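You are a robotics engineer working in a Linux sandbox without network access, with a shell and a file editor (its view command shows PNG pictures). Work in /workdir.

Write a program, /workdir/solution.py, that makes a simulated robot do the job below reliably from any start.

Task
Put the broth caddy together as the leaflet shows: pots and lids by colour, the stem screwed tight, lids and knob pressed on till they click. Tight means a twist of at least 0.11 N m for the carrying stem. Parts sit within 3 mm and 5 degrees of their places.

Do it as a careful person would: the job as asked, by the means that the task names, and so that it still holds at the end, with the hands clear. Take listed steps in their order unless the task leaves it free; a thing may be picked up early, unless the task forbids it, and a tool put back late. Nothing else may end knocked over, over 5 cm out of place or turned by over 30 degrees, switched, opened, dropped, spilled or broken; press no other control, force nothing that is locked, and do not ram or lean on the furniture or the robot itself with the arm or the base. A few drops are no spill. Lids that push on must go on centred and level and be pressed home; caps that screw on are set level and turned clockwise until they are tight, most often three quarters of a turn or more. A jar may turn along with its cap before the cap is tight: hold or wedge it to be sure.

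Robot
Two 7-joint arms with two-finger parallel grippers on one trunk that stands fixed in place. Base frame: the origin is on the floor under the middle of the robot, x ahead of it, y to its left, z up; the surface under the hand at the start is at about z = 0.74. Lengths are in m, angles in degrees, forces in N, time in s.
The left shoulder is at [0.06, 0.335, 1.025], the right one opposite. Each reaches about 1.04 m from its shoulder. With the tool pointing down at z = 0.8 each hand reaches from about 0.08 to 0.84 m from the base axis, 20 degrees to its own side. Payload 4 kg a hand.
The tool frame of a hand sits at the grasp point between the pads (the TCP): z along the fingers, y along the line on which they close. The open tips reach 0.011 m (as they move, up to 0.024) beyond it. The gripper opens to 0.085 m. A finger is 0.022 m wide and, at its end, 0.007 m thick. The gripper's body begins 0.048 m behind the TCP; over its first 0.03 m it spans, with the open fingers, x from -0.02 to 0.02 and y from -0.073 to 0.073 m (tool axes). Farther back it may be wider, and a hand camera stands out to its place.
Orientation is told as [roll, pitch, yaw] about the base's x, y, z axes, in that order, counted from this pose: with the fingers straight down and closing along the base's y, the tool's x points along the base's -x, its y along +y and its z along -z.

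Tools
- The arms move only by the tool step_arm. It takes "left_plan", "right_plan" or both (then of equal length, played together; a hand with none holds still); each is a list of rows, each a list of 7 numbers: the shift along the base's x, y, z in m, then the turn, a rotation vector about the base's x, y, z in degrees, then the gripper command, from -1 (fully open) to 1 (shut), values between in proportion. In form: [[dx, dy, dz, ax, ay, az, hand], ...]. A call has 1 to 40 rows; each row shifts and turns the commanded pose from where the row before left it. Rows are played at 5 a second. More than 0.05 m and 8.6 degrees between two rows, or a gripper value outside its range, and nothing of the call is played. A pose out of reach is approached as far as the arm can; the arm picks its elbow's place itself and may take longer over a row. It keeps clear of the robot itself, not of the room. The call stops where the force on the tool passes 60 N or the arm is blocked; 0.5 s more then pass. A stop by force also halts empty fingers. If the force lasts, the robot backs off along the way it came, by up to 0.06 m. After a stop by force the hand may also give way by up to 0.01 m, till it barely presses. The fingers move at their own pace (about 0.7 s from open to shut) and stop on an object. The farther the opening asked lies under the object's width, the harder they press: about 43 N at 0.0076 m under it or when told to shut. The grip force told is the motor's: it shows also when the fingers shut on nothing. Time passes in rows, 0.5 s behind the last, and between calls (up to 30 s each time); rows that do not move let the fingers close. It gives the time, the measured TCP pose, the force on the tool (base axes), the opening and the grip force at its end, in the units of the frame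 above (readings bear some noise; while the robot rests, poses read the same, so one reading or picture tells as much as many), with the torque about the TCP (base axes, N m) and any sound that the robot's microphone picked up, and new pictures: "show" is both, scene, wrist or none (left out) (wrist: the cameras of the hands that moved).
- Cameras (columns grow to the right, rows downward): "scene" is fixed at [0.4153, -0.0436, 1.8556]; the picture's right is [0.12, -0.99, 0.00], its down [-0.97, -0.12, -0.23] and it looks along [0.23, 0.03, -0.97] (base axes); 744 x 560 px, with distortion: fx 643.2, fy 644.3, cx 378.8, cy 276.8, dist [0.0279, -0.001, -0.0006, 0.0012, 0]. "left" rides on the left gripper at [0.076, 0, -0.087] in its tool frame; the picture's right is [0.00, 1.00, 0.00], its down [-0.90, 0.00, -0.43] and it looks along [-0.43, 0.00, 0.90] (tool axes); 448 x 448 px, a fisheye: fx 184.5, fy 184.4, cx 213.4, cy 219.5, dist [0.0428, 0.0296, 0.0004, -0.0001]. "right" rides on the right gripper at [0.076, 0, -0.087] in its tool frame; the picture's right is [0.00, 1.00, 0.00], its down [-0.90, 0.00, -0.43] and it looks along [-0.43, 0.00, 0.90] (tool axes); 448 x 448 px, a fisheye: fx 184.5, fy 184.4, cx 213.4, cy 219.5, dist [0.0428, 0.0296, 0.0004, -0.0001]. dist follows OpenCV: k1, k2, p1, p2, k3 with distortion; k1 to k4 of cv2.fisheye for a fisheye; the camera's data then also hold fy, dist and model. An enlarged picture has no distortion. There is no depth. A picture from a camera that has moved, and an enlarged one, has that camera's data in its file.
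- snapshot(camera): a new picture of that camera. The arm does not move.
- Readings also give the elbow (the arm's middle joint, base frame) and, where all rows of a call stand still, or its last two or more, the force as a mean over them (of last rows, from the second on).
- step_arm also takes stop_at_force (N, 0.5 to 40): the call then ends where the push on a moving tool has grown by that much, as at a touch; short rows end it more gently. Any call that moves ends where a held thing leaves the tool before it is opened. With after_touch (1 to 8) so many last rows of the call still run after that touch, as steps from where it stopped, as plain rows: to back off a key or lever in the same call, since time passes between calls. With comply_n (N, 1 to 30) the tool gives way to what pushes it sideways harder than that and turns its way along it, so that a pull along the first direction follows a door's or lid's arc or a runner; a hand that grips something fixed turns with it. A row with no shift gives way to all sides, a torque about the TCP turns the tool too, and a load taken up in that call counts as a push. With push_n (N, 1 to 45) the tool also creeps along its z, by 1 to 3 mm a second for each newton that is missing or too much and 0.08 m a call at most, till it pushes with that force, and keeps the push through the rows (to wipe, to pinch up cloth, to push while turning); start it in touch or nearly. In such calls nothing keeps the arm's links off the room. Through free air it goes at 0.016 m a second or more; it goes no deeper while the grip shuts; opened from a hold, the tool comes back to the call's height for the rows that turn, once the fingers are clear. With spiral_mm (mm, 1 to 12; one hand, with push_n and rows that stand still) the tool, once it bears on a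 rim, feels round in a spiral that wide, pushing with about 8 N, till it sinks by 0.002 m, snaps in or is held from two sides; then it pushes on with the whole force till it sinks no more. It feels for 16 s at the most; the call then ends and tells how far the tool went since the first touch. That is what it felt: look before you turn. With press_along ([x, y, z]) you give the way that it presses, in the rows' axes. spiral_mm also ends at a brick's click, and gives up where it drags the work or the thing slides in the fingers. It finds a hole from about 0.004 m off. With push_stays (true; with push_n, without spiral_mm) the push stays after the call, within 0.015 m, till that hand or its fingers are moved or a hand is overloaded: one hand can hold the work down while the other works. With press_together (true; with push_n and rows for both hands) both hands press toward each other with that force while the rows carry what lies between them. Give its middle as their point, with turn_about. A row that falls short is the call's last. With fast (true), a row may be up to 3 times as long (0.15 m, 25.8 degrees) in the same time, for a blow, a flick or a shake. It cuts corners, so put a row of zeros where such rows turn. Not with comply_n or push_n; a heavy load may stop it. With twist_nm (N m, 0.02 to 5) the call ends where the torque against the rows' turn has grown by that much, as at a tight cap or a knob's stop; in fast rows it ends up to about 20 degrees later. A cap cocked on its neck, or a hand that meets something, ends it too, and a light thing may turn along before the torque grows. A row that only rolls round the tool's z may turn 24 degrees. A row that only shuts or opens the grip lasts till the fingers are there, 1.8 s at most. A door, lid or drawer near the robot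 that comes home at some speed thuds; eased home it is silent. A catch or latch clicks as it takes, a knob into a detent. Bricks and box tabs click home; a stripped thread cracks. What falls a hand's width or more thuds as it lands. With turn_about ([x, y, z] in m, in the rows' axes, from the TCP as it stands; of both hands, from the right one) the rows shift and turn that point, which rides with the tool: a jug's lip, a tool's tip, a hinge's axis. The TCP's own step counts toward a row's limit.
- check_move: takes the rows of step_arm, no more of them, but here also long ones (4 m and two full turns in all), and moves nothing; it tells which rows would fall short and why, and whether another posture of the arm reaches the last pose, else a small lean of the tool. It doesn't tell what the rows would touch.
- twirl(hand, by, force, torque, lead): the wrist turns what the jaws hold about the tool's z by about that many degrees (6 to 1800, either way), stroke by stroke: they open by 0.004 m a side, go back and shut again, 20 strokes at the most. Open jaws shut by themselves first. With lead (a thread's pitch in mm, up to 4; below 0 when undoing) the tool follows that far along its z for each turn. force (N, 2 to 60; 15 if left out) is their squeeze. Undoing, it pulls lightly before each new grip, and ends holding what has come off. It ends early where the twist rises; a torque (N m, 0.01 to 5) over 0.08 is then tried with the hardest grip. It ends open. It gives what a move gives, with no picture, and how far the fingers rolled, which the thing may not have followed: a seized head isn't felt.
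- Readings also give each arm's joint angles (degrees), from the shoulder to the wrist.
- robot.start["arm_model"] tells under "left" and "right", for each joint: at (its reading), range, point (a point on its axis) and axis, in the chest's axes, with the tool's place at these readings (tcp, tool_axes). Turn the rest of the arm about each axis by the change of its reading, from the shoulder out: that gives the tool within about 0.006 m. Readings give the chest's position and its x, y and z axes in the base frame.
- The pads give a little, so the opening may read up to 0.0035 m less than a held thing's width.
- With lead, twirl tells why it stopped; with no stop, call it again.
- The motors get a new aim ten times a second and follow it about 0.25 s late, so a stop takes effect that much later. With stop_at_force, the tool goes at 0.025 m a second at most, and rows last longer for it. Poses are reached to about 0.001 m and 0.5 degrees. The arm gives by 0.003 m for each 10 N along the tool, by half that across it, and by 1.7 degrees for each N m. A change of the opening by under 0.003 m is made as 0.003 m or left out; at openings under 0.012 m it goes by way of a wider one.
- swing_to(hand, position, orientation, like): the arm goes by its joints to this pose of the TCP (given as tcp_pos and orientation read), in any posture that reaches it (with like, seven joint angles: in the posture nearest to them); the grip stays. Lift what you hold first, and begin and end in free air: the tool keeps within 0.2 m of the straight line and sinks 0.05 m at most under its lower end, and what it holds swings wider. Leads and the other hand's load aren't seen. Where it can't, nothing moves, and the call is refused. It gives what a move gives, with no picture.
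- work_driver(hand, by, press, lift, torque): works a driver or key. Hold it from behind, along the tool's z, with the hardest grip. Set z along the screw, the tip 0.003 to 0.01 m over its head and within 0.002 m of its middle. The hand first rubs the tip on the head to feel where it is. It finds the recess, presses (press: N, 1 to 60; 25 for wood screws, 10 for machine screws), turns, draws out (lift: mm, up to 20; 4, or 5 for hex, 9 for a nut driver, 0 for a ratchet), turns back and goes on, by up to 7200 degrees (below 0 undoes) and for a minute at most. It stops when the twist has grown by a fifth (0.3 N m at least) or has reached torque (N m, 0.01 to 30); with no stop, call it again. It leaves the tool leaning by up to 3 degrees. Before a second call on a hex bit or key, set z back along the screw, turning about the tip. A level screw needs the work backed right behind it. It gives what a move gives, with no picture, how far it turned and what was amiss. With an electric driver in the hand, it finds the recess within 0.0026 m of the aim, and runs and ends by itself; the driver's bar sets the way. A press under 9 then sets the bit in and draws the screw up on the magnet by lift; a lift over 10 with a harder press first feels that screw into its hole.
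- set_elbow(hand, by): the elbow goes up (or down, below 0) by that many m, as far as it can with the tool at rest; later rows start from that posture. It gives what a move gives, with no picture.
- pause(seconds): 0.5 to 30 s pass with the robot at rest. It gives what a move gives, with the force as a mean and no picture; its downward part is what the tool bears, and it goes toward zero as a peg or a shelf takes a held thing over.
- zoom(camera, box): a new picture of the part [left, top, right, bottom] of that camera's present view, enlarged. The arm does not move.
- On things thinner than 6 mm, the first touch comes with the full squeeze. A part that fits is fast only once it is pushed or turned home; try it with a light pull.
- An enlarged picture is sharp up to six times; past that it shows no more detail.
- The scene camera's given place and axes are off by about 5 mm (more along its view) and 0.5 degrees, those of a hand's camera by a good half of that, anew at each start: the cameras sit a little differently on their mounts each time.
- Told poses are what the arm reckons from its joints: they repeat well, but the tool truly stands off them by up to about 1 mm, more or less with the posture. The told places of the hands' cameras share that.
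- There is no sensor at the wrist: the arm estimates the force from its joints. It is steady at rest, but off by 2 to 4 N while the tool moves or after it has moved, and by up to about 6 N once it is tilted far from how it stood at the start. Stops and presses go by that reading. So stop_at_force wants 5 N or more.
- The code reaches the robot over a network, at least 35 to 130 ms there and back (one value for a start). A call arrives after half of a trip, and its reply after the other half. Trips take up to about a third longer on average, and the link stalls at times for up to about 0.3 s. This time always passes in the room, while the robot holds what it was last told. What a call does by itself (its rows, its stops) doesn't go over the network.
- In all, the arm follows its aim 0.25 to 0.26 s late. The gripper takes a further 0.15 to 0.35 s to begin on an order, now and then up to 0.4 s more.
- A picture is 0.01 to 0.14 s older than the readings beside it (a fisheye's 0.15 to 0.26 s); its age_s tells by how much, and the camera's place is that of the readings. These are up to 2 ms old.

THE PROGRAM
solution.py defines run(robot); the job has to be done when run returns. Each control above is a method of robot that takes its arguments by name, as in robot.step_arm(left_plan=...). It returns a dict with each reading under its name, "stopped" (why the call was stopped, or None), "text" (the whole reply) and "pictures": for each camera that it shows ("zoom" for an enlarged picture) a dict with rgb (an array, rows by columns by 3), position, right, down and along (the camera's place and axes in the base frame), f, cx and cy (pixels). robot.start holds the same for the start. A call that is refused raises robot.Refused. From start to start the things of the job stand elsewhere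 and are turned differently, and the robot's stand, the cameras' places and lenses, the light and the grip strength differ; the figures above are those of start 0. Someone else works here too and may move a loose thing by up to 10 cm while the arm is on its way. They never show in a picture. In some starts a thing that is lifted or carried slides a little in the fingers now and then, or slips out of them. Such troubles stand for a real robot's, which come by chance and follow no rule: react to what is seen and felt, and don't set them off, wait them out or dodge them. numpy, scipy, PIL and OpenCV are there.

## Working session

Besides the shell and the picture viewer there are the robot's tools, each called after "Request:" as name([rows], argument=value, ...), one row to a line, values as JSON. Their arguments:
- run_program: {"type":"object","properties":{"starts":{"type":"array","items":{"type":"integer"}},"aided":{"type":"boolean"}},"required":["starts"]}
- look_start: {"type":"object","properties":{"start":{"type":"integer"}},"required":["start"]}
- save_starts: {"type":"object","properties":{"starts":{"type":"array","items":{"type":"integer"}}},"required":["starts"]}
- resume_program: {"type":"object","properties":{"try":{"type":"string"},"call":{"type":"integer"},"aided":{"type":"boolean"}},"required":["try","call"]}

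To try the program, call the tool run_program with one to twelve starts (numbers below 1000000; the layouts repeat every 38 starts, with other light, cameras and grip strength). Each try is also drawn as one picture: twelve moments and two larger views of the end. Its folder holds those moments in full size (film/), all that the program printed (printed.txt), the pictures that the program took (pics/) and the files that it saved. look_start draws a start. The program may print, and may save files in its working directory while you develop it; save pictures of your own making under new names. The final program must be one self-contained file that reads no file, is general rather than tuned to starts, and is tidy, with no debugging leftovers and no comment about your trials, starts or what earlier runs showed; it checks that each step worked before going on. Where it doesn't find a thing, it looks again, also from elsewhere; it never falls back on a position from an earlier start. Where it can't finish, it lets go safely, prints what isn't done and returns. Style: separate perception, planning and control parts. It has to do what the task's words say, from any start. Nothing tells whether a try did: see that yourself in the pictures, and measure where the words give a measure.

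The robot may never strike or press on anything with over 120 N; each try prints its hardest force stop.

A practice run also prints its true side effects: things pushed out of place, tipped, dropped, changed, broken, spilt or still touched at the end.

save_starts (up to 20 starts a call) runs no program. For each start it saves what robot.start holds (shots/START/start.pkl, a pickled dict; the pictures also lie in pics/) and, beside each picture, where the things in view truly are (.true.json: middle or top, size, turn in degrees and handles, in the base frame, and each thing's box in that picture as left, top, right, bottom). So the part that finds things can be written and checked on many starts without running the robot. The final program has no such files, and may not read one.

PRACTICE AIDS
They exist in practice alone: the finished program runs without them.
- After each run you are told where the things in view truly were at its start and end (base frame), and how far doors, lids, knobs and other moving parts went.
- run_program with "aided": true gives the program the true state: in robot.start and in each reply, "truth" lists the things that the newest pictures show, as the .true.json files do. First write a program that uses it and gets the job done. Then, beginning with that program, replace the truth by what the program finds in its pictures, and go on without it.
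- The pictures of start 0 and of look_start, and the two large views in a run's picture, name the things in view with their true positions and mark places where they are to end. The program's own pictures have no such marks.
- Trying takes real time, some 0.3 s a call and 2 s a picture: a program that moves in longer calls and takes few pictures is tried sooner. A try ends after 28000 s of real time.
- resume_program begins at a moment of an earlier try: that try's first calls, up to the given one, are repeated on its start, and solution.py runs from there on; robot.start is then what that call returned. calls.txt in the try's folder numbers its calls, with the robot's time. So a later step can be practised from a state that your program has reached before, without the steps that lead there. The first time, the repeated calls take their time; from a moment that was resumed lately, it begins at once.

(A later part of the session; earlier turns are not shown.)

```bash
cd /workdir && ls && wc -l src/*.py && cat src/00_head.py src/10_geometry.py src/20_shapes.py
```

```text
build.py
cal.py
col.py
data.py
dev
dump.py
exp
geo0.py
geo1.py
geo2.py
geo3.py
geo4.py
geofit.py
lib.py
mounts.pkl
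pics
poses.pkl
runs
sheet.py
shots
show.py
solution.py
src
start0
summ.py
t_black.py
t_find.py
t_held.py
t_plan.py
   32 src/00_head.py
  120 src/10_geometry.py
  221 src/20_shapes.py
  224 src/30_vision.py
  244 src/35_finders.py
  188 src/40_scene.py
  304 src/50_planning.py
  112 src/60_control.py
  297 src/70_job.py
 1742 total
"""Puts the broth caddy together: stem, pots, lids and knob, in the leaflet's order.

Perception fits models of the parts to the edges in the hand cameras' pictures.
Planning chooses hands, grasps and routes that are in reach and clear of everything else.
Control moves the arms, by feel wherever they may touch something.
The job ties these together, checks every step and starts over from what it sees after a setback.

Lengths are in metres and angles in degrees, unless a name or a comment says otherwise.
"""

import itertools
from dataclasses import dataclass

import cv2
import numpy as np
from scipy.optimize import least_squares, linear_sum_assignment
from scipy.spatial.transform import Rotation

COLOURS = ("white", "blue", "green", "yellow", "red")
SIDES = {"left": 1, "right": -1}

TABLE_Z = 0.74
BOARD_Z = TABLE_Z + 0.008
CADDY_TOP_Z = TABLE_Z + 0.026
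FREE_STRIP_X = 0.37  # bare table between the robot and the boards, where parts can be stood up
BOARDS_FROM_X = 0.41


class Setback(Exception):
    """A step did not work out; the job looks again and has another go."""


# ======================================================================================
# Geometry
# ======================================================================================

UP = np.array([0.0, 0.0, 1.0])
TOOL_DOWN = np.diag([-1.0, 1.0, -1.0])


def unit(v):
    v = np.asarray(v, float)
    return v / np.maximum(np.linalg.norm(v, axis=-1, keepdims=True), 1e-12)


def norm(v):
    return float(np.linalg.norm(v))


def turn(rotvec):
    return cv2.Rodrigues(np.asarray(rotvec, float))[0]


def turn_of(matrix):
    return Rotation.from_matrix(matrix).as_rotvec()


def turn_z(degrees):
    return turn(UP * np.radians(degrees))


def heading(degrees):
    return np.array([np.cos(np.radians(degrees)), np.sin(np.radians(degrees)), 0.0])


def azimuth(v):
    return float(np.degrees(np.arctan2(v[1], v[0])))


def angle(a, b):
    return float(np.degrees(np.arccos(np.clip(unit(a) @ unit(b), -1, 1))))


def wrap(degrees):
    return (degrees + 180.0) % 360.0 - 180.0


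def shortest_turn(a, b):
    """Rotation vector that carries direction a to direction b."""
    axis = np.cross(a, b)
    if norm(axis) < 1e-9:
        axis = np.cross(a, [1.0, 0.0, 0.0] if abs(a[0]) < 0.9 else [0.0, 1.0, 0.0])
    return unit(axis) * np.radians(angle(a, b))


def leaning(tilt, toward):
    """Unit vector that leans from the vertical by `tilt` toward the azimuth `toward`."""
    return np.cos(np.radians(tilt)) * UP + np.sin(np.radians(tilt)) * heading(toward)


def ramp(x, none, full):
    """0 where x is at `none`, 1 where it is at `full`, and linear between."""
    return np.clip((x - none) / (full - none), 0, 1)


class Pose:
    """A rigid placement. For parts, z is the axis of symmetry and p the middle."""

    def __init__(self, p, R=None):
        self.p = np.array(p, float)
        self.R = np.eye(3) if R is None else np.array(R, float)

    @staticmethod
    def of_part(p, axis):
        tip_over = turn([0.0, np.radians(angle(axis, UP)), 0.0])
        return Pose(p, turn_z(azimuth(axis)) @ tip_over)

    @staticmethod
    def of_tool(p, yaw, back=UP):
        """Tool pose whose wrist lies in the direction `back` from the fingers."""
        return Pose(p, turn(shortest_turn(UP, unit(back))) @ turn_z(yaw) @ TOOL_DOWN)

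    @property
    def axis(self):
        return self.R[:, 2]

    @property
    def tilt(self):
        return angle(self.axis, UP)

    def __matmul__(self, other):
        return Pose(self.p + self.R @ other.p, self.R @ other.R)

    def inverse(self):
        return Pose(-self.R.T @ self.p, self.R.T)

    def to_world(self, points):
        return points @ self.R.T + self.p

    def to_local(self, points):
        return (points - self.p) @ self.R

    def shifted(self, by):
        return Pose(self.p + by, self.R)

    def raised(self, by):
        return self.shifted(by * UP)

    def backed(self, by):
        """A tool pose drawn back along its own fingers."""
        return self.shifted(-by * self.axis)

    def apart(self, other):
        """The distance and the angle between two poses."""
        return norm(other.p - self.p), float(np.degrees(norm(turn_of(other.R @ self.R.T))))

    def lean_and_yaw(self):
        """Splits a tool pose into a lean (rotation vector) and a yaw (degrees)."""
        lean = shortest_turn(UP, -self.axis)
        return lean, azimuth((turn(-lean) @ self.R @ TOOL_DOWN)[:, 0])


# ======================================================================================
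# Models of the parts and of the hand
# ======================================================================================

CREASE_WEIGHT = 0.3  # a crease shows less surely than a silhouette does
OPEN = 0.085


class Outline:
    """Points on edges that a camera should see, with the edge's direction and a weight."""

    def __init__(self, points, tangents, weights):
        self.points, self.tangents, self.weights = points, tangents, weights

    def __getitem__(self, keep):
        return Outline(self.points[keep], self.tangents[keep], self.weights[keep])

    def __len__(self):
        return len(self.points)

    @staticmethod
    def join(pieces):
        return Outline(*(np.concatenate(column) for column in zip(*pieces)))


def ring_directions(radius, spacing):
    count = max(8, int(2 * np.pi * radius / spacing))
    a = np.arange(count) * 2 * np.pi / count
    zero = np.zeros(count)
    return np.c_[np.cos(a), np.sin(a), zero], np.c_[-np.sin(a), np.cos(a), zero]


def revolved(profile):
    """Points on the circles that (radius, height) pairs sweep round the z axis."""
    return np.concatenate([r * ring_directions(r, 0.006)[0] + z * UP for r, z in profile])


class Solid:
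    """A solid of revolution, from a profile of (radius, height, rounding) in millimetres."""

    CELL = 0.00025

    def __init__(self, profile):
        table = np.array(profile, float) / 1000
        self.height = table[:, 1].max()
        self.radius = table[:, 0].max()
        self.corners = table[:, :2] - [0, self.height / 2]
        self.rounding = table[:, 2]
        self.reach = float(np.linalg.norm(self.corners, axis=1).max())
        sides = np.diff(self.corners, axis=0)
        self.normals = unit(np.c_[sides[:, 1], -sides[:, 0]])
        before, after = np.roll(self.normals, 1, axis=0), self.normals
        self.hubs = self.corners[:-1] - (self.rounding[:-1, None] * (before + after)
                                         / np.maximum(1 + np.sum(before * after, axis=1), 0.1)[:, None])
        bevelled = self.hubs[:, None] + self.rounding[:-1, None, None] * np.stack([before, after], axis=1)
        polygon = np.vstack([*bevelled, self.corners[-1]])
        self.starts, self.sides = polygon[1::2], polygon[2::2] - polygon[1::2]
        polygon = polygon + [0, self.height / 2]
        filled = np.zeros((int(self.height / self.CELL) + 1, int(self.radius / self.CELL) + 1), np.uint8)
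        cv2.fillPoly(filled, [np.round(polygon / self.CELL).astype(np.int32)], 1)
        kernel = cv2.getStructuringElement(cv2.MORPH_ELLIPSE, (7, 7))
        padded = cv2.copyMakeBorder(filled, 3, 3, 0, 3, cv2.BORDER_CONSTANT, value=0)
        self.core = cv2.erode(padded, kernel)[3:-3, :-3] > 0
        self.skin = revolved(np.concatenate([np.linspace(a, b, int(norm(b - a) / 0.007) + 2)[:-1]
                                             for a, b in zip(self.corners, self.corners[1:])]))

    def edges(self, eye, spacing):
        """Silhouettes (weight 1) and creases (less) as seen from `eye`, in the solid's frame."""
        pieces = []
        for j in range(1, len(self.corners) - 1):
            before, after, hub = self.normals[j - 1], self.normals[j], self.hubs[j]
            convex = before[0] * after[1] - before[1] * after[0] > 0
            out, along = ring_directions(self.corners[j, 0], spacing)
            sight = np.c_[hub[0] - out @ eye, np.full(len(out), hub[1] - eye[2])]
            s0, s1 = sight @ before, sight @ after
            rim = (s0 * s1 < 0) & convex
            crease = (s0 < 0) & (s1 < 0) & (before @ after < 0.9)
            grazing = np.abs(s1)[:, None] * before + np.abs(s0)[:, None] * after
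            spot = hub + self.rounding[j] * unit(np.where(rim[:, None], grazing, before + after))
            weights = np.where(rim, 1.0, np.where(crease, CREASE_WEIGHT, 0.0))
            pieces.append((out * spot[:, :1] + UP * spot[:, 1:], along, weights))
        for start, side, normal in zip(self.starts, self.sides, self.normals):
            if normal[0] < 0.3 or norm(side) < 0.003:
                continue
            cosine = (start - [0, eye[2]]) @ normal / (normal[0] * max(norm(eye[:2]), 1e-9))
            count = max(1, int(norm(side) / spacing))
            spots = start + side * ((np.arange(count) + 0.5) / count)[:, None]
            for sign in (-1, 1):
                out = heading(azimuth(eye) + sign * np.degrees(np.arccos(np.clip(cosine, -1, 1))))
                along = np.tile(unit(out * side[0] + UP * side[1]), (count, 1))
                pieces.append((out * spots[:, :1] + UP * spots[:, 1:], along,
                               np.full(count, float(abs(cosine) < 1))))
        return Outline.join(pieces)

    def hides(self, eye, points):
        """Which of the points lie behind the solid as seen from `eye` (the solid's frame)."""
        toward = eye - points
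        length = np.linalg.norm(toward, axis=1)
        toward = toward / length[:, None]
        middle = -np.sum(points * toward, axis=1)
        half = np.sqrt(np.maximum(self.reach ** 2 - np.sum(points ** 2, axis=1) + middle ** 2, 0))
        near, far = np.maximum(middle - half, 0.001), np.minimum(middle + half, length)
        hidden = np.zeros(len(points), bool)
        test = far > near
        steps = near[test, None] + (far - near)[test, None] * np.linspace(0, 1, 48)
        q = points[test, None] + steps[..., None] * toward[test, None]
        row = np.round((q[..., 2] + self.height / 2) / self.CELL).astype(int)
        column = np.round(np.hypot(q[..., 0], q[..., 1]) / self.CELL).astype(int)
        inside = (row >= 0) & (row < self.core.shape[0]) & (column < self.core.shape[1])
        hidden[test] = (inside & self.core[row * inside, column * inside]).any(axis=1)
        return hidden

    def outline(self, eye, spacing):
        edges = self.edges(eye, spacing)
        edges = edges[edges.weights > 0]
        return edges[~self.hides(eye, edges.points)]

    def depth_below_middle(self, axis):
        """How far the lowest point lies under the middle when the axis points this way."""
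        across = np.hypot(axis[0], axis[1])
        return float(np.max(self.corners[:, 0] * across - self.corners[:, 1] * axis[2]))


class Circles:
    """A flat pattern of circles, each given as (middle, radius, weight)."""

    def __init__(self, circles):
        self.circles = circles

    def outline(self, eye, spacing):
        pieces = []
        for middle, radius, weight in self.circles:
            out, along = ring_directions(radius, spacing)
            pieces.append((middle + radius * out, along, np.full(len(out), weight)))
        return Outline.join(pieces)


# The caddy's frame lies on its top, at the foot of the stud, with x toward a ring.
CADDY_RADIUS, RING_OUTER, RING_INNER = 0.1019, 0.0325, 0.0255
RINGS = np.array([0.067 * heading(72 * k) for k in range(5)])
CADDY = Circles([(np.zeros(3), CADDY_RADIUS, CREASE_WEIGHT)]
                + [(middle, RING_OUTER, 1.0) for middle in RINGS]
                + [(middle, RING_INNER, CREASE_WEIGHT) for middle in RINGS])
CADDY_SKIN = revolved([(r, 0) for r in np.linspace(0, CADDY_RADIUS, 12)] + [(0.004, 0.012)])

POT = Solid([(0, 0, 0), (24.9, 0, 3), (24.9, 58, 0.6), (22.1, 58, 0), (22.1, 5, 0), (0, 5, 0)])
LID = Solid([(0, 0, 0), (20, 0, 0), (21.8, 3.5, 0), (21.8, 6, 0), (26, 6, 0), (26, 9, 0),
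             (9.1, 10.8, 0), (10.5, 22, 0), (9, 23.5, 0), (0, 23.5, 0)])
STEM = Solid([(0, 15, 0), (4.2, 15, 0), (4.2, 0, 0), (12.4, 0, 0.9), (12.4, 80, 0.9),
              (4.9, 80, 0), (4.9, 89, 1.6), (0, 89, 0)])
KNOB = Solid([(0, 10, 0), (5.3, 10, 0), (5.3, 0, 0), (11.4, 0, 0.5), (11.4, 10, 0),
              (18.9, 10, 1.7), (18.9, 24, 4.1), (0, 24, 0)])


POT_MOUTH = Circles([(UP * POT.height / 2, radius, 1.0) for radius in (0.0249, 0.0221)])


@dataclass
class Kind:
    """A sort of part, and what the robot has to know to see it and to handle it."""

    name: str
    shape: Solid
    attitudes: list  # (tilt, number of directions) in which to look for it
    flat_tilts: tuple  # tilts at which it rests on a flat surface
    drop_tilts: tuple  # tilts at which it may be let go on the table
    grips: list  # (width, height above the foot, farthest that the finger tips go past it)
    seat_height: float  # of its foot over the caddy's top, when it is home
    way_in: float  # from where it first meets its place until it is home
    direct_tilt: float  # up to this tilt it goes straight to its place, else it is stood up first
    grip_slant: float  # the most that the fingers may slant to its axis when they put it in

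    def rests_flat(self, pose):
        return min(abs(pose.tilt - tilt) for tilt in self.flat_tilts) < 1.5


KINDS = {kind.name: kind for kind in (
    Kind("stem", STEM, [(0, 1), (90, 36)], (0, 90), (0, 90),
         [(0.025, 0.060, 0.022)] + [(0.025, height, 0.011) for height in (0.045, 0.070, 0.030, 0.015)],
         0.0, 0.012, 5, 0),
    Kind("pot", POT, [(0, 1), (16, 8), (90, 18), (180, 1)], (0, 90, 180), (0, 90),
         [(0.050, 0.048, 0.016), (0.050, 0.030, 0.011), (0.050, 0.010, 0.016)], -0.022, 0.022, 30, 35),
    Kind("lid", LID, [(0, 1), (20, 8), (139, 12), (180, 1)], (0, 180), (0, 20, 40, 139),
         [(0.021, 0.022, 0.0095), (0.052, 0.0075, 0.007)], 0.030, 0.006, 30, 30),
    Kind("knob", KNOB, [(0, 1), (20, 6), (51, 12), (90, 12), (180, 1)], (0, 90, 180), (0, 90),
         [(0.038, 0.016, 0.010)], 0.080, 0.009, 5, 25))}


def tip_reach(opening):
    """How far the finger tips stand beyond the TCP: they swing forward as they close."""
    return float(np.sqrt(0.0575 ** 2 - (opening / 2 - 0.0057) ** 2) - 0.033)


def hand_boxes(opening):
    """The hand as boxes (low corner, high corner) in the tool frame; fingers come first."""
    tip, half = tip_reach(opening), opening / 2
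    finger = [((-0.011, half, tip - 0.038), (0.011, half + 0.008, tip)),
              ((-0.009, half, tip - 0.040), (0.009, half + 0.015, tip - 0.015)),
              ((-0.019, half + 0.001, tip - 0.075), (0.019, half + 0.031, tip - 0.040))]
    mirrored = [((a[0], -b[1], a[2]), (b[0], -a[1], b[2])) for a, b in finger]
    span = max(half + 0.031, 0.062)
    body = [((-0.020, -span, -0.085), (0.020, span, -0.048)),
            ((-0.039, -0.045, -0.150), (0.039, 0.045, -0.078)),
            ((0.040, -0.019, -0.125), (0.100, 0.019, -0.070)),
            ((-0.047, -0.047, -0.350), (0.047, 0.047, -0.150)),
            ((0.040, -0.047, -0.200), (0.085, 0.047, -0.145))]
    return np.array(finger + mirrored + body)


def hand_corners(opening):
    return np.array([corner for box in hand_boxes(opening) for corner in itertools.product(*box.T)])


def hand_gap(opening, points):
    """The least distance between the hand and points in the tool frame; 0 if one is inside."""
    boxes = hand_boxes(opening)
    near = np.all((points > boxes.min(axis=(0, 1)) - 0.02) & (points < boxes.max(axis=(0, 1)) + 0.02), axis=1)
    outside = np.maximum(boxes[:, :1] - points[near], points[near] - boxes[:, 1:]).clip(min=0)
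    return float(np.sqrt(np.min(np.sum(outside ** 2, axis=2), initial=0.02 ** 2)))
```

```bash
cd /workdir && cat src/30_vision.py src/35_finders.py
```

```text
# ======================================================================================
# Perception: cameras, edges and model fits
# ======================================================================================

PICTURE_SIZE = 448
FAINT_EDGE = 0.02
FIELD_COSINE = np.cos(np.radians(63))
FIT_PASSES = (0.005, 0.003, 0.002, 0.001, 0.0006, 0.0006)


class Lens:
    """Maps between directions in a camera's frame and pixels."""

    def __init__(self, picture):
        self.f = np.array([picture["f"], picture.get("fy", picture["f"])], float)
        self.centre = np.array([picture["cx"], picture["cy"]], float)
        self.fisheye = picture.get("model") == "fisheye"
        self.k = np.array(picture["dist"], float) if "dist" in picture else np.zeros(4)

    def bend(self, t):
        k, s = self.k, t * t
        if self.fisheye:
            return t * (1 + s * (k[0] + s * (k[1] + s * (k[2] + s * k[3]))))
        return t * (1 + s * (k[0] + s * k[1]))

    def pixels(self, q):
        across = np.maximum(np.hypot(q[..., 0], q[..., 1]), 1e-9)
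        if self.fisheye:
            t = np.arctan2(across, q[..., 2])
        else:
            t = across / np.maximum(q[..., 2], 1e-3)
        return q[..., :2] * (self.bend(t) / across)[..., None] * self.f + self.centre

    def directions(self, pixels):
        flat = (pixels - self.centre) / self.f
        grid = np.linspace(0, 1.6 if self.fisheye else 4.0, 800)
        t = np.interp(np.linalg.norm(flat, axis=-1), self.bend(grid), grid)
        if not self.fisheye:
            t = np.arctan(t)
        return np.concatenate([unit(flat) * np.sin(t)[..., None], np.cos(t)[..., None]], axis=-1)


def told_camera(picture):
    return Pose(picture["position"], Rotation.from_matrix(
        np.array([picture["right"], picture["down"], picture["along"]]).T).as_matrix())


def sample(image, pixels):
    flat = np.asarray(pixels, np.float32).reshape(len(pixels), -1, 2)
    values = cv2.remap(image, flat[..., 0], flat[..., 1], cv2.INTER_LINEAR,
                       borderMode=cv2.BORDER_REPLICATE)
    return values.reshape(pixels.shape[:-1] + image.shape[2:])


class View:
    """A picture, with the camera that took it and the hands that may stand in its way."""

    def __init__(self, picture, mount, hands, cast):
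        self.rgb = np.asarray(picture["rgb"], np.float32)
        self.lens = Lens(picture)
        self.told = told_camera(picture)
        self.camera = self.told @ mount
        self.hands = hands
        self.cast = cast
        self.size = np.array(self.rgb.shape[1::-1])
        self.smooth = cv2.GaussianBlur(self.rgb, (0, 0), 0.9)
        self.tone = np.log(self.smooth / cast + 15).astype(np.float32)
        grain = np.linalg.norm(self.tone[::3, 2:] - self.tone[::3, :-2], axis=2)
        self.faint = max(FAINT_EDGE, float(np.median(grain)))
        self.colours = colour_maps(self)

    def project(self, points):
        return self.lens.pixels(self.camera.to_local(points))

    def rays(self, pixels):
        return self.lens.directions(pixels) @ self.camera.R.T

    def on_level(self, pixels, z):
        """Where the rays through these pixels meet the level plane at height z."""
        rays = self.rays(pixels)
        return self.camera.p + rays * (z - self.camera.p[2]) / np.minimum(rays[..., 2:], -1e-3)

    def pixel_size(self, point):
        """Metres per pixel round this point."""
        sight = unit(point - self.camera.p)
        steps = turn(shortest_turn(UP, sight)).T[:2] * 0.001
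        return 0.001 / np.sqrt(abs(np.linalg.det(self.project(point + steps) - self.project(point))))

    def in_frame(self, points, margin=3):
        local = self.camera.to_local(points)
        pixels = self.lens.pixels(local)
        inside = np.all((pixels > margin) & (pixels < self.size - 1 - margin), axis=-1)
        return inside & (unit(local)[..., 2] > FIELD_COSINE)

    def behind_hands(self, points):
        hidden = np.zeros(len(points), bool)
        for tool, boxes in self.hands:
            eye = tool.to_local(self.camera.p)
            rays = tool.to_local(points) - eye
            rays = np.where(np.abs(rays) < 1e-9, 1e-9, rays)
            for low, high in boxes:
                a, b = (low - eye) / rays, (high - eye) / rays
                enter, leave = np.minimum(a, b).max(axis=1), np.maximum(a, b).min(axis=1)
                hidden |= (enter < leave) & (enter < 1) & (enter > 0)
        return hidden

    def sees(self, points, others=()):
        """Which points are in the frame and hidden neither by a hand nor by another part."""
        seen = self.in_frame(points) & ~self.behind_hands(points)
        for solid, pose in others:
            seen &= ~solid.hides(pose.to_local(self.camera.p), pose.to_local(points))
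        return seen

    def outline(self, shape, pose, others=(), pixels_apart=5):
        """The edges of a shape at this pose that can be seen, and the share they are of all."""
        spacing = np.clip(pixels_apart * self.pixel_size(pose.p), 0.0008, 0.004)
        local = shape.outline(pose.to_local(self.camera.p), spacing)
        edges = Outline(pose.to_world(local.points), local.tangents @ pose.R.T, local.weights)
        along_sight = np.sum(edges.tangents * unit(edges.points - self.camera.p), axis=1)
        drawn = np.cumsum(np.sqrt(np.maximum(1 - along_sight ** 2, 0)))
        edges = edges[np.diff(np.round(drawn), prepend=0) > 0]
        seen = self.sees(edges.points, others)
        return edges[seen], float(edges.weights[seen].sum() / max(edges.weights.sum(), 1e-9))

    def across(self, edges):
        """Pixels of the edge points and the unit directions across the edges there."""
        pixels = self.project(edges.points)
        along = unit(self.project(edges.points + 0.0002 * edges.tangents) - pixels)
        return pixels, np.c_[along[:, 1], -along[:, 0]]

    def seek_edges(self, pixels, normals, reach):
        """Looks across each expected edge; gives the offset of the best edge and its clarity."""
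        steps = np.arange(-np.ceil(reach) - 2, np.ceil(reach) + 3)
        lines = pixels[:, None] + steps[:, None] * normals[:, None]
        along = np.c_[-normals[:, 1], normals[:, 0]][:, None]
        shifts = (-1.5, 0.0, 1.5)
        tone = sum(sample(self.tone, lines + s * along) for s in shifts) / 3
        light = sum(sample(self.smooth, lines + s * along) for s in shifts) / 3
        rise = np.linalg.norm(tone[:, 2:] - tone[:, :-2], axis=2)
        slope = np.linalg.norm(light[:, 2:] - light[:, :-2], axis=2)
        left, mid, right = slope[:, :-2], slope[:, 1:-1], slope[:, 2:]
        strength = rise[:, 1:-1] * ((mid >= left) & (mid > right))
        nearness = np.exp(-0.5 * (steps[2:-2] / reach) ** 2)
        best = np.argmax(strength / (strength + 0.25) * nearness, axis=1)
        left, mid, right, strength = (a[np.arange(len(best)), best] for a in (left, mid, right, strength))
        fine = np.clip(0.5 * (left - right) / np.minimum(left - 2 * mid + right, -1e-6), -0.5, 0.5)
        return steps[2:-2][best] + fine, ramp(strength, self.faint, 3 * self.faint)


def nudged(pose, step):
    """The pose shifted by step[:3] and turned about its own middle by step[3:]."""
    return Pose(pose.p + step[:3], turn(step[3:]) @ pose.R)


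class Fit:
    """A fitted pose and how well the picture bears it out.

    support:  the share of the visible edges that show in the picture
    visible:  the share of the shape's edges that the camera can see
    evidence: the length of edge that shows, less the length that is missing
    """

    def __init__(self, shape, pose, view, others=()):
        self.pose, self.support, self.evidence = pose, 0.0, 0.0
        edges, self.visible = view.outline(shape, pose, others)
        if len(edges) >= 6:
            offsets, clarity = view.seek_edges(*view.across(edges), 2.0)
            slack = max(0.7, 0.0004 / view.pixel_size(pose.p))
            shows = clarity * np.exp(-0.5 * (offsets / slack) ** 2)
            self.support = float(np.average(shows, weights=edges.weights))
            self.evidence = float(np.sum(np.sqrt(edges.weights) * shows - edges.weights * (1 - shows)))


def fit_pose(view, shape, pose, prior=None, others=(), reaches=FIT_PASSES):
    """Moves a shape until its edges lie on the edges in the picture.

    `prior` maps a pose to residuals, in units of their uncertainty, that hold it to what is
    known otherwise. `reaches` are the search distances of the passes.
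    """
    damping = np.diag([1 / 0.01] * 3 + [1 / 0.3] * 3) ** 2
    probes = np.eye(6) * 1e-4
    for reach in reaches:
        edges, _ = view.outline(shape, pose, others)
        if len(edges) < 6:
            break
        pixels, normals = view.across(edges)
        span = float(np.clip(reach / view.pixel_size(pose.p), 1.5, 30))
        offsets, clarity = view.seek_edges(pixels, normals, span)
        moved = [edges.points + d[:3] + np.cross(d[3:], edges.points - pose.p) for d in probes]
        scale = max(0.3 * span, 0.5)
        rows = np.sum((view.project(np.array(moved)) - pixels) * normals, axis=2).T / 1e-4 / scale
        misses, weights = offsets / scale, 0.1 * edges.weights * clarity
        base, pull, step = damping, np.zeros(6), np.zeros(6)
        if prior is not None:
            now = prior(pose)
            slopes = np.array([prior(nudged(pose, d)) - now for d in probes]).T / 1e-4
            base, pull = base + slopes.T @ slopes, -slopes.T @ now
        for softness in (3.0, 1.5, 1.0, 1.0):
            w = weights / (1 + ((misses - rows @ step) / softness) ** 2) ** 2
            step = np.linalg.solve(base + rows.T @ (rows * w[:, None]), pull + rows.T @ (w * misses))
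        pose = nudged(pose, step)
    return Fit(shape, pose, view, others)


def solve_mount(sightings):
    """How a hand camera really sits, from pairs (told camera, caddy in the camera's frame)."""
    first = sightings[0][0] @ sightings[0][1]

    def unpack(x):
        return Pose(x[:3], turn(x[3:6])), Pose([x[6], x[7], CADDY_TOP_Z], turn(UP * x[8]))

    def misses(x):
        mount, caddy = unpack(x)
        out = [x[:3] / 0.003, x[3:6] / np.radians(0.3)]
        for told, seen in sightings:
            found = told @ mount @ seen
            out += [(found.p - caddy.p) / 0.0003, turn_of(found.R @ caddy.R.T) / np.radians(0.1)]
        return np.concatenate(out)

    guess = np.r_[np.zeros(6), first.p[:2], np.radians(azimuth(first.R[:, 0]))]
    solution = least_squares(misses, guess, x_scale=0.001)
    return *unpack(solution.x), float(np.abs(solution.fun[6:]).max())


# ======================================================================================
# Perception: colours, and the search for the caddy and the parts
# ======================================================================================

WORK_AREA = ((0.60, 0.0), (0.33, 0.66))  # middle and half size
TOP_CELL = 0.002
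SURE_SUPPORT = 0.65


def chroma(rgb, cast):
    """Redness, yellowness and brightness, freed of the camera's colour cast."""
    r, g, b = np.moveaxis((rgb + 2) / cast, -1, 0)
    total = r + g + b
    return (r - g) / total, (r + g - 2 * b) / total, total / 3


def colour_cast(picture):
    """The tint of light and camera, from the least yellow of the bright pixels: the table."""
    rgb = cv2.GaussianBlur(np.asarray(picture["rgb"], np.float32), (0, 0), 1.5).reshape(-1, 3)
    rgb = rgb[(rgb[:, 1] > 0.6 * np.percentile(rgb[:, 1], 85)) & (rgb.max(axis=1) < 250)]
    tints = rgb / rgb.mean(axis=1, keepdims=True)
    return np.median(tints[tints[:, 2] > np.percentile(tints[:, 2], 60)], axis=0)


def colour_maps(view):
    """For each colour, how well every pixel of the view fits it (0 to 1)."""
    red, yellow, bright = chroma(cv2.GaussianBlur(view.rgb, (0, 0), 1.2), view.cast)
    lit = ramp(bright / np.percentile(bright, 80), 0.05, 0.15)
    maps = {"red": lit * ramp(red - 0.3 * yellow, 0.06, 0.15),
            "yellow": lit * ramp(yellow - 0.8 * red, 0.42, 0.55) * ramp(red, -0.1, -0.02),
            "green": lit * ramp(red, -0.08, -0.16) * ramp(yellow, -0.15, 0.05),
            "blue": lit * ramp(yellow, -0.2, -0.4)}
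    plain = 1 - np.max(list(maps.values()), axis=0)
    maps["black"] = plain * ramp(yellow, 0.45, 0.25) * ramp(bright / np.percentile(bright, 80), 0.8, 0.4)
    maps["white"] = plain * ramp(yellow, 0.3, 0.2)
    return {name: image.astype(np.float32) for name, image in maps.items()}


def doubled(directions):
    """Directions with their angle doubled, so that opposite ones agree."""
    x, y = directions[..., 0], directions[..., 1]
    return np.stack([x * x - y * y, 2 * x * y], axis=-1)


def edge_field(tone, blur):
    """Per pixel, the doubled direction of the edge there, as long as the edge is clear."""
    soft = cv2.GaussianBlur(tone, (0, 0), blur)
    slopes = np.stack([cv2.Sobel(soft, cv2.CV_32F, *order, scale=blur / 8)
                       for order in ((1, 0), (0, 1))], axis=-1)
    field = doubled(slopes).sum(axis=2)
    field /= np.linalg.norm(field, axis=-1, keepdims=True) + 0.035 ** 2
    return cv2.GaussianBlur(field, (0, 0), blur)


class TopView:
    """A level grid over the work area, onto which a view can be laid as if seen from above."""

    def __init__(self, view, z):
        xs, ys = (np.arange(middle - half, middle + half, TOP_CELL) for middle, half in zip(*WORK_AREA))
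        self.points = np.stack(np.broadcast_arrays(xs[None], ys[:, None], z), axis=-1)
        self.pixels = view.project(self.points)
        coarse = self.points[::3, ::3]
        seen = view.sees(coarse.reshape(-1, 3)).reshape(coarse.shape[:2]).astype(np.uint8)
        seen = cv2.erode(seen, np.ones((3, 3), np.uint8))
        self.seen = cv2.resize(seen, (len(xs), len(ys))).astype(np.float32)
        self.edges = edge_field(sample(view.tone, self.pixels), 0.9) * self.seen[..., None]

    def lay(self, image):
        return sample(image, self.pixels) * self.seen

    def peaks(self, score, apart, count):
        score, found = score.copy(), []
        while len(found) < count and score.max() > 0:
            found.append(self.points.reshape(-1, 3)[np.argmax(score)])
            score[np.linalg.norm(self.points - found[-1], axis=2) < apart] = 0
        return found

    def ring_response(self, radius):
        """At each cell, how much of a circle of this radius round it shows as an edge."""
        reach = int(radius / TOP_CELL) + 2
        offsets = np.stack(np.meshgrid(*[np.arange(-reach, reach + 1.0)] * 2), axis=-1)
        band = np.exp(-0.5 * (np.linalg.norm(offsets, axis=2) - radius / TOP_CELL) ** 2)
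        kernel = doubled(unit(offsets)) * (band / band.sum())[..., None]
        return sum(cv2.filter2D(self.edges[..., i], -1, kernel[..., i],
                                borderType=cv2.BORDER_CONSTANT) for i in (0, 1))

    def roundness(self, size):
        """High where edges of all directions meet within about this size."""
        blur = size / TOP_CELL
        amount = cv2.GaussianBlur(np.linalg.norm(self.edges, axis=2), (0, 0), blur)
        return amount - np.linalg.norm(cv2.GaussianBlur(self.edges, (0, 0), blur), axis=2)


def standing_on_table(pose):
    return np.r_[(pose.p[2] - CADDY_TOP_Z) / 0.002, pose.axis[:2] / np.radians(0.5)]


def search_caddy(view):
    """The likeliest pose of the caddy, from its five rings; which ring is first stays open."""
    top = TopView(view, CADDY_TOP_Z)
    rings = np.maximum(top.ring_response(RING_OUTER), 0)
    rings = np.sqrt(rings * np.maximum(top.ring_response(RING_INNER), 0.3 * rings))
    best = (-1.0, None)
    for yaw in range(0, 72, 2):
        shifts = RINGS @ turn_z(yaw).T / TOP_CELL
        score = sum(cv2.warpAffine(rings, np.array([[1, 0, -x], [0, 1, -y]]), rings.shape[::-1])
                    for x, y, _ in shifts)
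        if score.max() > best[0]:
            best = (score.max(), Pose(top.points.reshape(-1, 3)[np.argmax(score)], turn_z(yaw)))
    return best[1]


def ring_colours(view, caddy, others=()):
    """For each ring (rows) and each of COLOURS (columns), how well they match in this view."""
    band = ring_directions(1.0, 0.15)[0] * (RING_INNER + RING_OUTER) / 2
    table = np.zeros((5, len(COLOURS)))
    for k, middle in enumerate(RINGS):
        points = caddy.to_world(middle + band)
        points = points[view.sees(points, others)]
        if len(points) > 5:
            table[k] = [sample(view.colours[c], view.project(points)).mean() for c in COLOURS]
    return table


def lowest_point(shape, pose):
    return pose.p[2] - shape.depth_below_middle(pose.axis)


def colour_share(view, shape, pose, colour):
    """How much of the shape's picture has this colour."""
    edges, _ = view.outline(shape, pose)
    if len(edges) < 6:
        return 0.0
    inner = np.concatenate([pose.p + (edges.points - pose.p) * k for k in (0.5, 0.8)])
    return float(sample(view.colours[colour], view.project(inner)).mean())


def tinted_spots(view, colour):
    """Places where something round of this colour shows."""
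    top = TopView(view, BOARD_Z + 0.015)
    tint = cv2.GaussianBlur(top.lay(view.colours[colour]), (0, 0), 0.012 / TOP_CELL)
    return top.peaks((tint - 0.12) * np.sqrt(np.maximum(top.roundness(0.015), 0)), 0.035, 16)


def plausibility(view, part, pose):
    """Favours the right colour, and the attitudes in which a part usually rests."""
    usual = (1.0 if part.kind.rests_flat(pose) else 0.9) * (1.0 if pose.tilt < 30 or part.shape is STEM else 0.85)
    return usual * (0.25 + min(colour_share(view, part.shape, pose, part.colour), 0.75))


def end_for_end(view, pot):
    """Whether a pot is the other way round: a mouth is darker than its rim, a bottom is not."""
    way = np.sign((view.camera.p - pot.p) @ pot.axis)
    end = pot.p + way * pot.axis * POT.height / 2
    tones = []
    for radii in ((0.006, 0.012, 0.016, 0.019), (0.0235,)):
        points = end + np.concatenate([r * ring_directions(1.0, 0.15)[0] for r in radii]) @ pot.R.T
        points = points[view.sees(points)]
        if len(points) < 10 or angle(view.camera.p - end, way * pot.axis) > 78:
            return False
        tones.append(np.median(sample(view.smooth, view.project(points)).sum(axis=1)))
    return (tones[0] < 0.68 * tones[1]) != (way > 0)


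def guess_poses(view, part, spot, level, others=()):
    """Slides the part's outline round a spot in each attitude; gives (score, pose), best first."""
    field = edge_field(view.tone, max(0.7, 0.001 / view.pixel_size(spot)))
    steps = np.arange(-0.024, 0.025, 0.002)
    shifts = np.stack(np.meshgrid(steps, steps, [0.0]), axis=-1).reshape(-1, 3)
    guesses = []
    for axis in (leaning(tilt, 360 * k / count) for tilt, count in part.kind.attitudes for k in range(count)):
        height = level + part.shape.depth_below_middle(axis)
        pose = Pose.of_part(view.on_level(view.project(spot), height), axis)
        edges, share = view.outline(part.shape, pose, others, 0.003 / view.pixel_size(spot))
        if share < 0.4:
            continue
        wanted = doubled(view.across(edges)[1]) * (edges.weights / edges.weights.sum())[:, None]
        scores = np.sum(sample(field, view.project(edges.points + shifts[:, None])) * wanted, axis=(1, 2))
        pose = pose.shifted(shifts[np.argmax(scores)])
        guesses.append((scores.max() * plausibility(view, part, pose), pose))
    return sorted(guesses, key=lambda guess: -guess[0])


def variants(pose):
    """Poses that a fit may have missed narrowly: slid along the axis, end for end, or tipped."""
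    poses = [Pose.of_part(pose.p + slide * pose.axis, way * pose.axis)
             for way in (1, -1) for slide in (-0.008, -0.004, 0.004, 0.008)]
    return poses + [Pose(pose.p, pose.R @ turn(0.3 * heading(a))) for a in range(0, 360, 90)]


def search_part(view, part, spot, levels, others=()):
    """The fit of a part that rests near the spot on one of the levels, or None."""
    def fitted(start, level=np.mean(levels), tilt=None):
        def resting(pose):
            height = (lowest_point(part.shape, pose) - level) / 0.002
            if tilt is None:
                return np.array([height])
            return np.r_[2 * height, (pose.axis[2] if tilt == 90 else pose.axis[:2]) / 0.002]
        return fit_pose(view, part.shape, start, resting, others)

    def merit(fit):
        return fit.evidence * plausibility(view, part, fit.pose) * (fit.visible > 0.5)

    guesses = [pose for _, pose in guess_poses(view, part, spot, np.mean(levels), others)]
    if not guesses:
        return None
    best = max((fitted(pose) for pose in guesses[:32 if part.shape is KNOB else 6]), key=merit)
    best = max([best] + [fitted(pose) for pose in variants(best.pose)], key=merit)
    flat = [fitted(pose, level, tilt) for tilt in part.kind.flat_tilts for level in levels
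            for pose in [best.pose] + guesses[:2] if abs(pose.tilt - tilt) < 25]
    best = max([best] + flat, key=merit)
    if part.shape is POT and end_for_end(view, best.pose):
        best = fitted(Pose.of_part(best.pose.p, -best.pose.axis))
    right_colour = colour_share(view, part.shape, best.pose, part.colour) > 0.35
    return best if best.support > SURE_SUPPORT and right_colour and merit(best) > 0 else None


def near(expected, shift, degrees):
    """A prior that holds a pose to the expected one, within about this shift and turn."""
    def prior(pose):
        return np.r_[(pose.p - expected.p) / shift, turn_of(pose.R @ expected.R.T) / np.radians(degrees)]
    return prior


def search_held(view, part, tool, expected):
    """The fit of a part between the fingers, where it may have slid or swung."""
    def gripped(start, slack):
        def prior(pose):
            held = tool.inverse() @ pose
            return np.r_[(held.p - start.p) / [0.002 * slack, 0.0007, 0.002 * slack],
                         (held.axis - start.axis) / [0.025 * slack, 0.025, 0.025 * slack]]
        return fit_pose(view, part.shape, tool @ start, prior)

    best = gripped(expected, 1)
    if best.support < 0.8:
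        for swing, x, z in itertools.product((-0.5, -0.25, 0, 0.25, 0.5), (-0.006, 0, 0.006), (0, 0.007, 0.014)):
            swung = Pose([x, 0, z + 0.012], turn([0, swing, 0])) @ expected.shifted([0, 0, -0.012])
            fit = gripped(swung, 4)
            best = fit if fit.support > best.support + 0.03 and fit.evidence > best.evidence else best
    if part.shape is POT and end_for_end(view, best.pose):
        best = gripped(tool.inverse() @ Pose.of_part(best.pose.p, -best.pose.axis), 1)
    return best
```

```bash
cd /workdir && cat src/40_scene.py
```

```text
# ======================================================================================
# Perception: what is known of the scene, and how the hand cameras keep it up to date
# ======================================================================================


class Part:
    def __init__(self, kind, colour):
        self.kind, self.shape, self.colour = KINDS[kind], KINDS[kind].shape, colour
        self.name = kind if colour == "black" else f"{colour} {kind}"
        self.pose = None  # where it lies loose; None while that isn't known
        self.last_place = None
        self.on_caddy = False
        self.done = False

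    @property
    def floor(self):
        """The level of the surface round the part; one that leans is taken to lean on a board."""
        foot = lowest_point(self.shape, self.pose)
        flat = self.pose.p[0] < BOARDS_FROM_X or self.kind.rests_flat(self.pose)
        return TABLE_Z if flat and foot < (TABLE_Z + BOARD_Z) / 2 else max(BOARD_Z, foot - 0.003)


class Scene:
    def __init__(self):
        self.caddy = None
        self.ring_of = {}
        self.back_wall = 0.0  # nothing is known of the room beyond the farthest part
        self.stem, self.knob = Part("stem", "black"), Part("knob", "black")
        self.pots = {colour: Part("pot", colour) for colour in COLOURS}
        self.lids = {colour: Part("lid", colour) for colour in COLOURS}
        self.steps = [[self.stem], list(self.pots.values()), list(self.lids.values()), [self.knob]]
        self.parts = [part for step in self.steps for part in step]

    def seat(self, part):
        """The pose that a part has when it is home."""
        foot = RINGS[self.ring_of[part.colour]] if part.colour in COLOURS else np.zeros(3)
        return self.caddy @ Pose(foot + UP * (part.kind.seat_height + part.shape.height / 2))

    def solids(self, but=None):
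        return [(part.shape, self.seat(part) if part.on_caddy else part.pose) for part in self.parts
                if part is not but and (part.on_caddy or part.pose is not None)]

    def cloud(self, but=None, caddy=True):
        """Points on the surfaces of everything that a hand must keep clear of."""
        clouds = [pose.to_world(shape.skin) for shape, pose in self.solids(but)]
        if caddy and self.caddy is not None:
            clouds.append(self.caddy.to_world(CADDY_SKIN))
        return np.concatenate(clouds + [np.zeros((0, 3))])

    def is_taken(self, spot, but=None):
        """Whether something already known explains what shows at this spot."""
        return (norm((spot - self.caddy.p)[:2]) < CADDY_RADIUS
                or any(norm((spot - pose.p)[:2]) < shape.radius + 0.008 for shape, pose in self.solids(but)))


class Eyes:
    """The two hand cameras."""

    def __init__(self, robot, arms, scene):
        self.robot, self.arms, self.scene = robot, arms, scene
        self.mounts = {hand: Pose(np.zeros(3)) for hand in SIDES}
        self.casts, self.lenses, self.brackets = {}, {}, {}

    def view(self, hand, picture):
        hands = [(self.arms.tool(side), hand_boxes(self.arms.width(side))) for side in SIDES]
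        return View(picture, self.mounts[hand], hands, self.casts[hand])

    def wide(self, hand):
        picture = self.robot.snapshot(camera=hand)["pictures"][hand]
        if hand not in self.casts:
            self.casts[hand], self.lenses[hand] = colour_cast(picture), Lens(picture)
            self.brackets[hand] = self.arms.tool(hand).inverse() @ told_camera(picture)
        return self.view(hand, picture)

    def close(self, hand, middle, radius):
        """An enlarged view of a ball round this point."""
        camera = self.arms.tool(hand) @ self.brackets[hand] @ self.mounts[hand]
        across = Pose.of_part(middle, middle - camera.p).to_world(radius * ring_directions(1.0, 0.2)[0])
        pixels = self.lenses[hand].pixels(camera.to_local(across)).clip(0, PICTURE_SIZE)
        box = [int(edge) for edge in (*pixels.min(axis=0), *pixels.max(axis=0))]
        try:
            return self.view(hand, self.robot.zoom(camera=hand, box=box)["pictures"]["zoom"])
        except self.robot.Refused as refusal:
            raise Setback("the place is out of the camera's view") from refusal

    def hiders(self, hand, but=None):
        """The solids that may stand between a camera and what it looks at."""
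        tool, load = self.arms.tool(hand), self.arms.loads[hand]
        near_by = [(shape, pose) for shape, pose in self.scene.solids(but) if norm((pose.p - tool.p)[:2]) < 0.25]
        return near_by + ([(load.part.shape, tool @ load.held)] if load else [])

    def find_caddy(self, hand):
        """Searches the whole view for the caddy and reads the colours of its rings."""
        view = self.wide(hand)
        fit = fit_pose(view, CADDY, search_caddy(view), standing_on_table)
        if fit.support < 0.5 or fit.visible < 0.8:
            return False
        view = self.close(hand, fit.pose.p, CADDY_RADIUS)
        matches = ring_colours(view, fit.pose)
        rings, colours = linear_sum_assignment(matches, maximize=True)
        if np.sort(matches[rings, colours])[1] < 0.3:
            return False
        self.scene.caddy = fit.pose
        self.scene.ring_of = {COLOURS[colour]: ring for ring, colour in zip(rings, colours)}
        return self.track_caddy(hand, view)

    def track_caddy(self, hand, view=None):
        """Measures the caddy anew; false if it is no longer where it was."""
        scene = self.scene
        view = view or self.close(hand, scene.caddy.p, CADDY_RADIUS)
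        hiders = self.hiders(hand)
        fit = fit_pose(view, CADDY, scene.caddy, standing_on_table, hiders, (0.008,) + FIT_PASSES)
        if fit.support < SURE_SUPPORT or fit.visible < 0.12:
            return False
        matches = ring_colours(view, fit.pose, hiders)
        if any(row.max() > row[COLOURS.index(colour)] + 0.6 and COLOURS[row.argmax()] != "white"
               for colour, row in ((colour, matches[ring]) for colour, ring in scene.ring_of.items())):
            return False
        scene.caddy = Pose([*fit.pose.p[:2], CADDY_TOP_Z], turn_z(azimuth(fit.pose.R[:, 0])))
        return True

    def sight_caddy(self, hand):
        """One sighting for solve_mount, or None."""
        view = self.close(hand, self.scene.caddy.p, CADDY_RADIUS + 0.008)
        found = search_caddy(view)
        fifths = round((azimuth(self.scene.caddy.R[:, 0]) - azimuth(found.R[:, 0])) / 72)
        fit = fit_pose(view, CADDY, found @ Pose(np.zeros(3), turn_z(72 * fifths)), others=self.hiders(hand))
        return (view.told, view.camera.inverse() @ fit.pose) if fit.support > 0.75 else None

    def find_parts(self, hand, parts):
        """Searches the whole view for these parts, and takes a close look at each likely place."""
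        view = self.wide(hand)
        for part in sorted(parts, key=lambda part: {"white": 1, "black": 2}.get(part.colour, 0)):
            spots = [spot for spot in tinted_spots(view, part.colour) if not self.scene.is_taken(spot)]
            guesses = [guess for spot in spots[:8 if part.colour in ("white", "black") else 3]
                       for guess in guess_poses(view, part, spot, BOARD_Z)[:1]]
            tried = []
            for score, pose in sorted(guesses, key=lambda guess: -guess[0]):
                if score < 0.35 or len(tried) == 3 or part.pose is not None:
                    break
                if all(norm(pose.p - spot) > 0.02 for spot in tried) and not self.scene.is_taken(pose.p):
                    tried.append(pose.p)
                    self.track_part(hand, part, pose.p)

    def track_part(self, hand, part, spot):
        """Measures a loose part near this spot; its pose is None if it isn't there."""
        view = self.close(hand, spot, part.shape.reach + 0.02)
        fit = search_part(view, part, spot, (TABLE_Z, BOARD_Z), self.hiders(hand, but=part))
        part.pose = fit.pose if fit and not self.scene.is_taken(fit.pose.p, but=part) else None
        if part.pose is not None:
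            part.last_place = part.pose.p
        return part.pose is not None

    def measure_load(self, hand):
        """Measures how the part sits between the fingers now."""
        tool, load = self.arms.tool(hand), self.arms.loads[hand]
        view = self.close(hand, (tool @ load.held).p, load.part.shape.reach + 0.012)
        fit = search_held(view, load.part, tool, load.held)
        if fit.support > 0.5:
            load.held = tool.inverse() @ fit.pose
        return fit.support > 0.5

    def measure_seat(self, hand, part):
        """Where exactly the part has to go, seen from just above that place."""
        scene = self.scene
        if part.shape is not LID:
            if not self.track_caddy(hand):
                raise Setback("the caddy has moved")
            return scene.seat(part)
        pot = scene.pots[part.colour]
        standing = scene.seat(pot)
        view = self.close(hand, standing.p + UP * POT.height / 2, 0.04)
        fit = fit_pose(view, POT_MOUTH, standing, near(standing, 0.001, 0.3), self.hiders(hand, but=pot), FIT_PASSES[2:])
        shift = (fit.pose.p - standing.p) * [1, 1, 0]
        if fit.support < 0.4 or norm(shift) > 0.004:
            raise Setback("its pot is not where it was")
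        return scene.seat(part).shifted(shift)

    def is_home(self, hand, part):
        """Whether the part shows at its place on the caddy."""
        seat = self.scene.seat(part)
        view = self.close(hand, seat.p, part.shape.reach + 0.015)
        shape = POT_MOUTH if part.shape is POT else part.shape
        fit = fit_pose(view, shape, seat, near(seat, 0.003, 2.0), self.hiders(hand, but=part))
        shows = fit.support > 0.4 and not end_for_end(view, fit.pose) if part.shape is POT else fit.support > 0.55
        return shows and norm(fit.pose.p - seat.p) < 0.006 and fit.pose.tilt < 6
```

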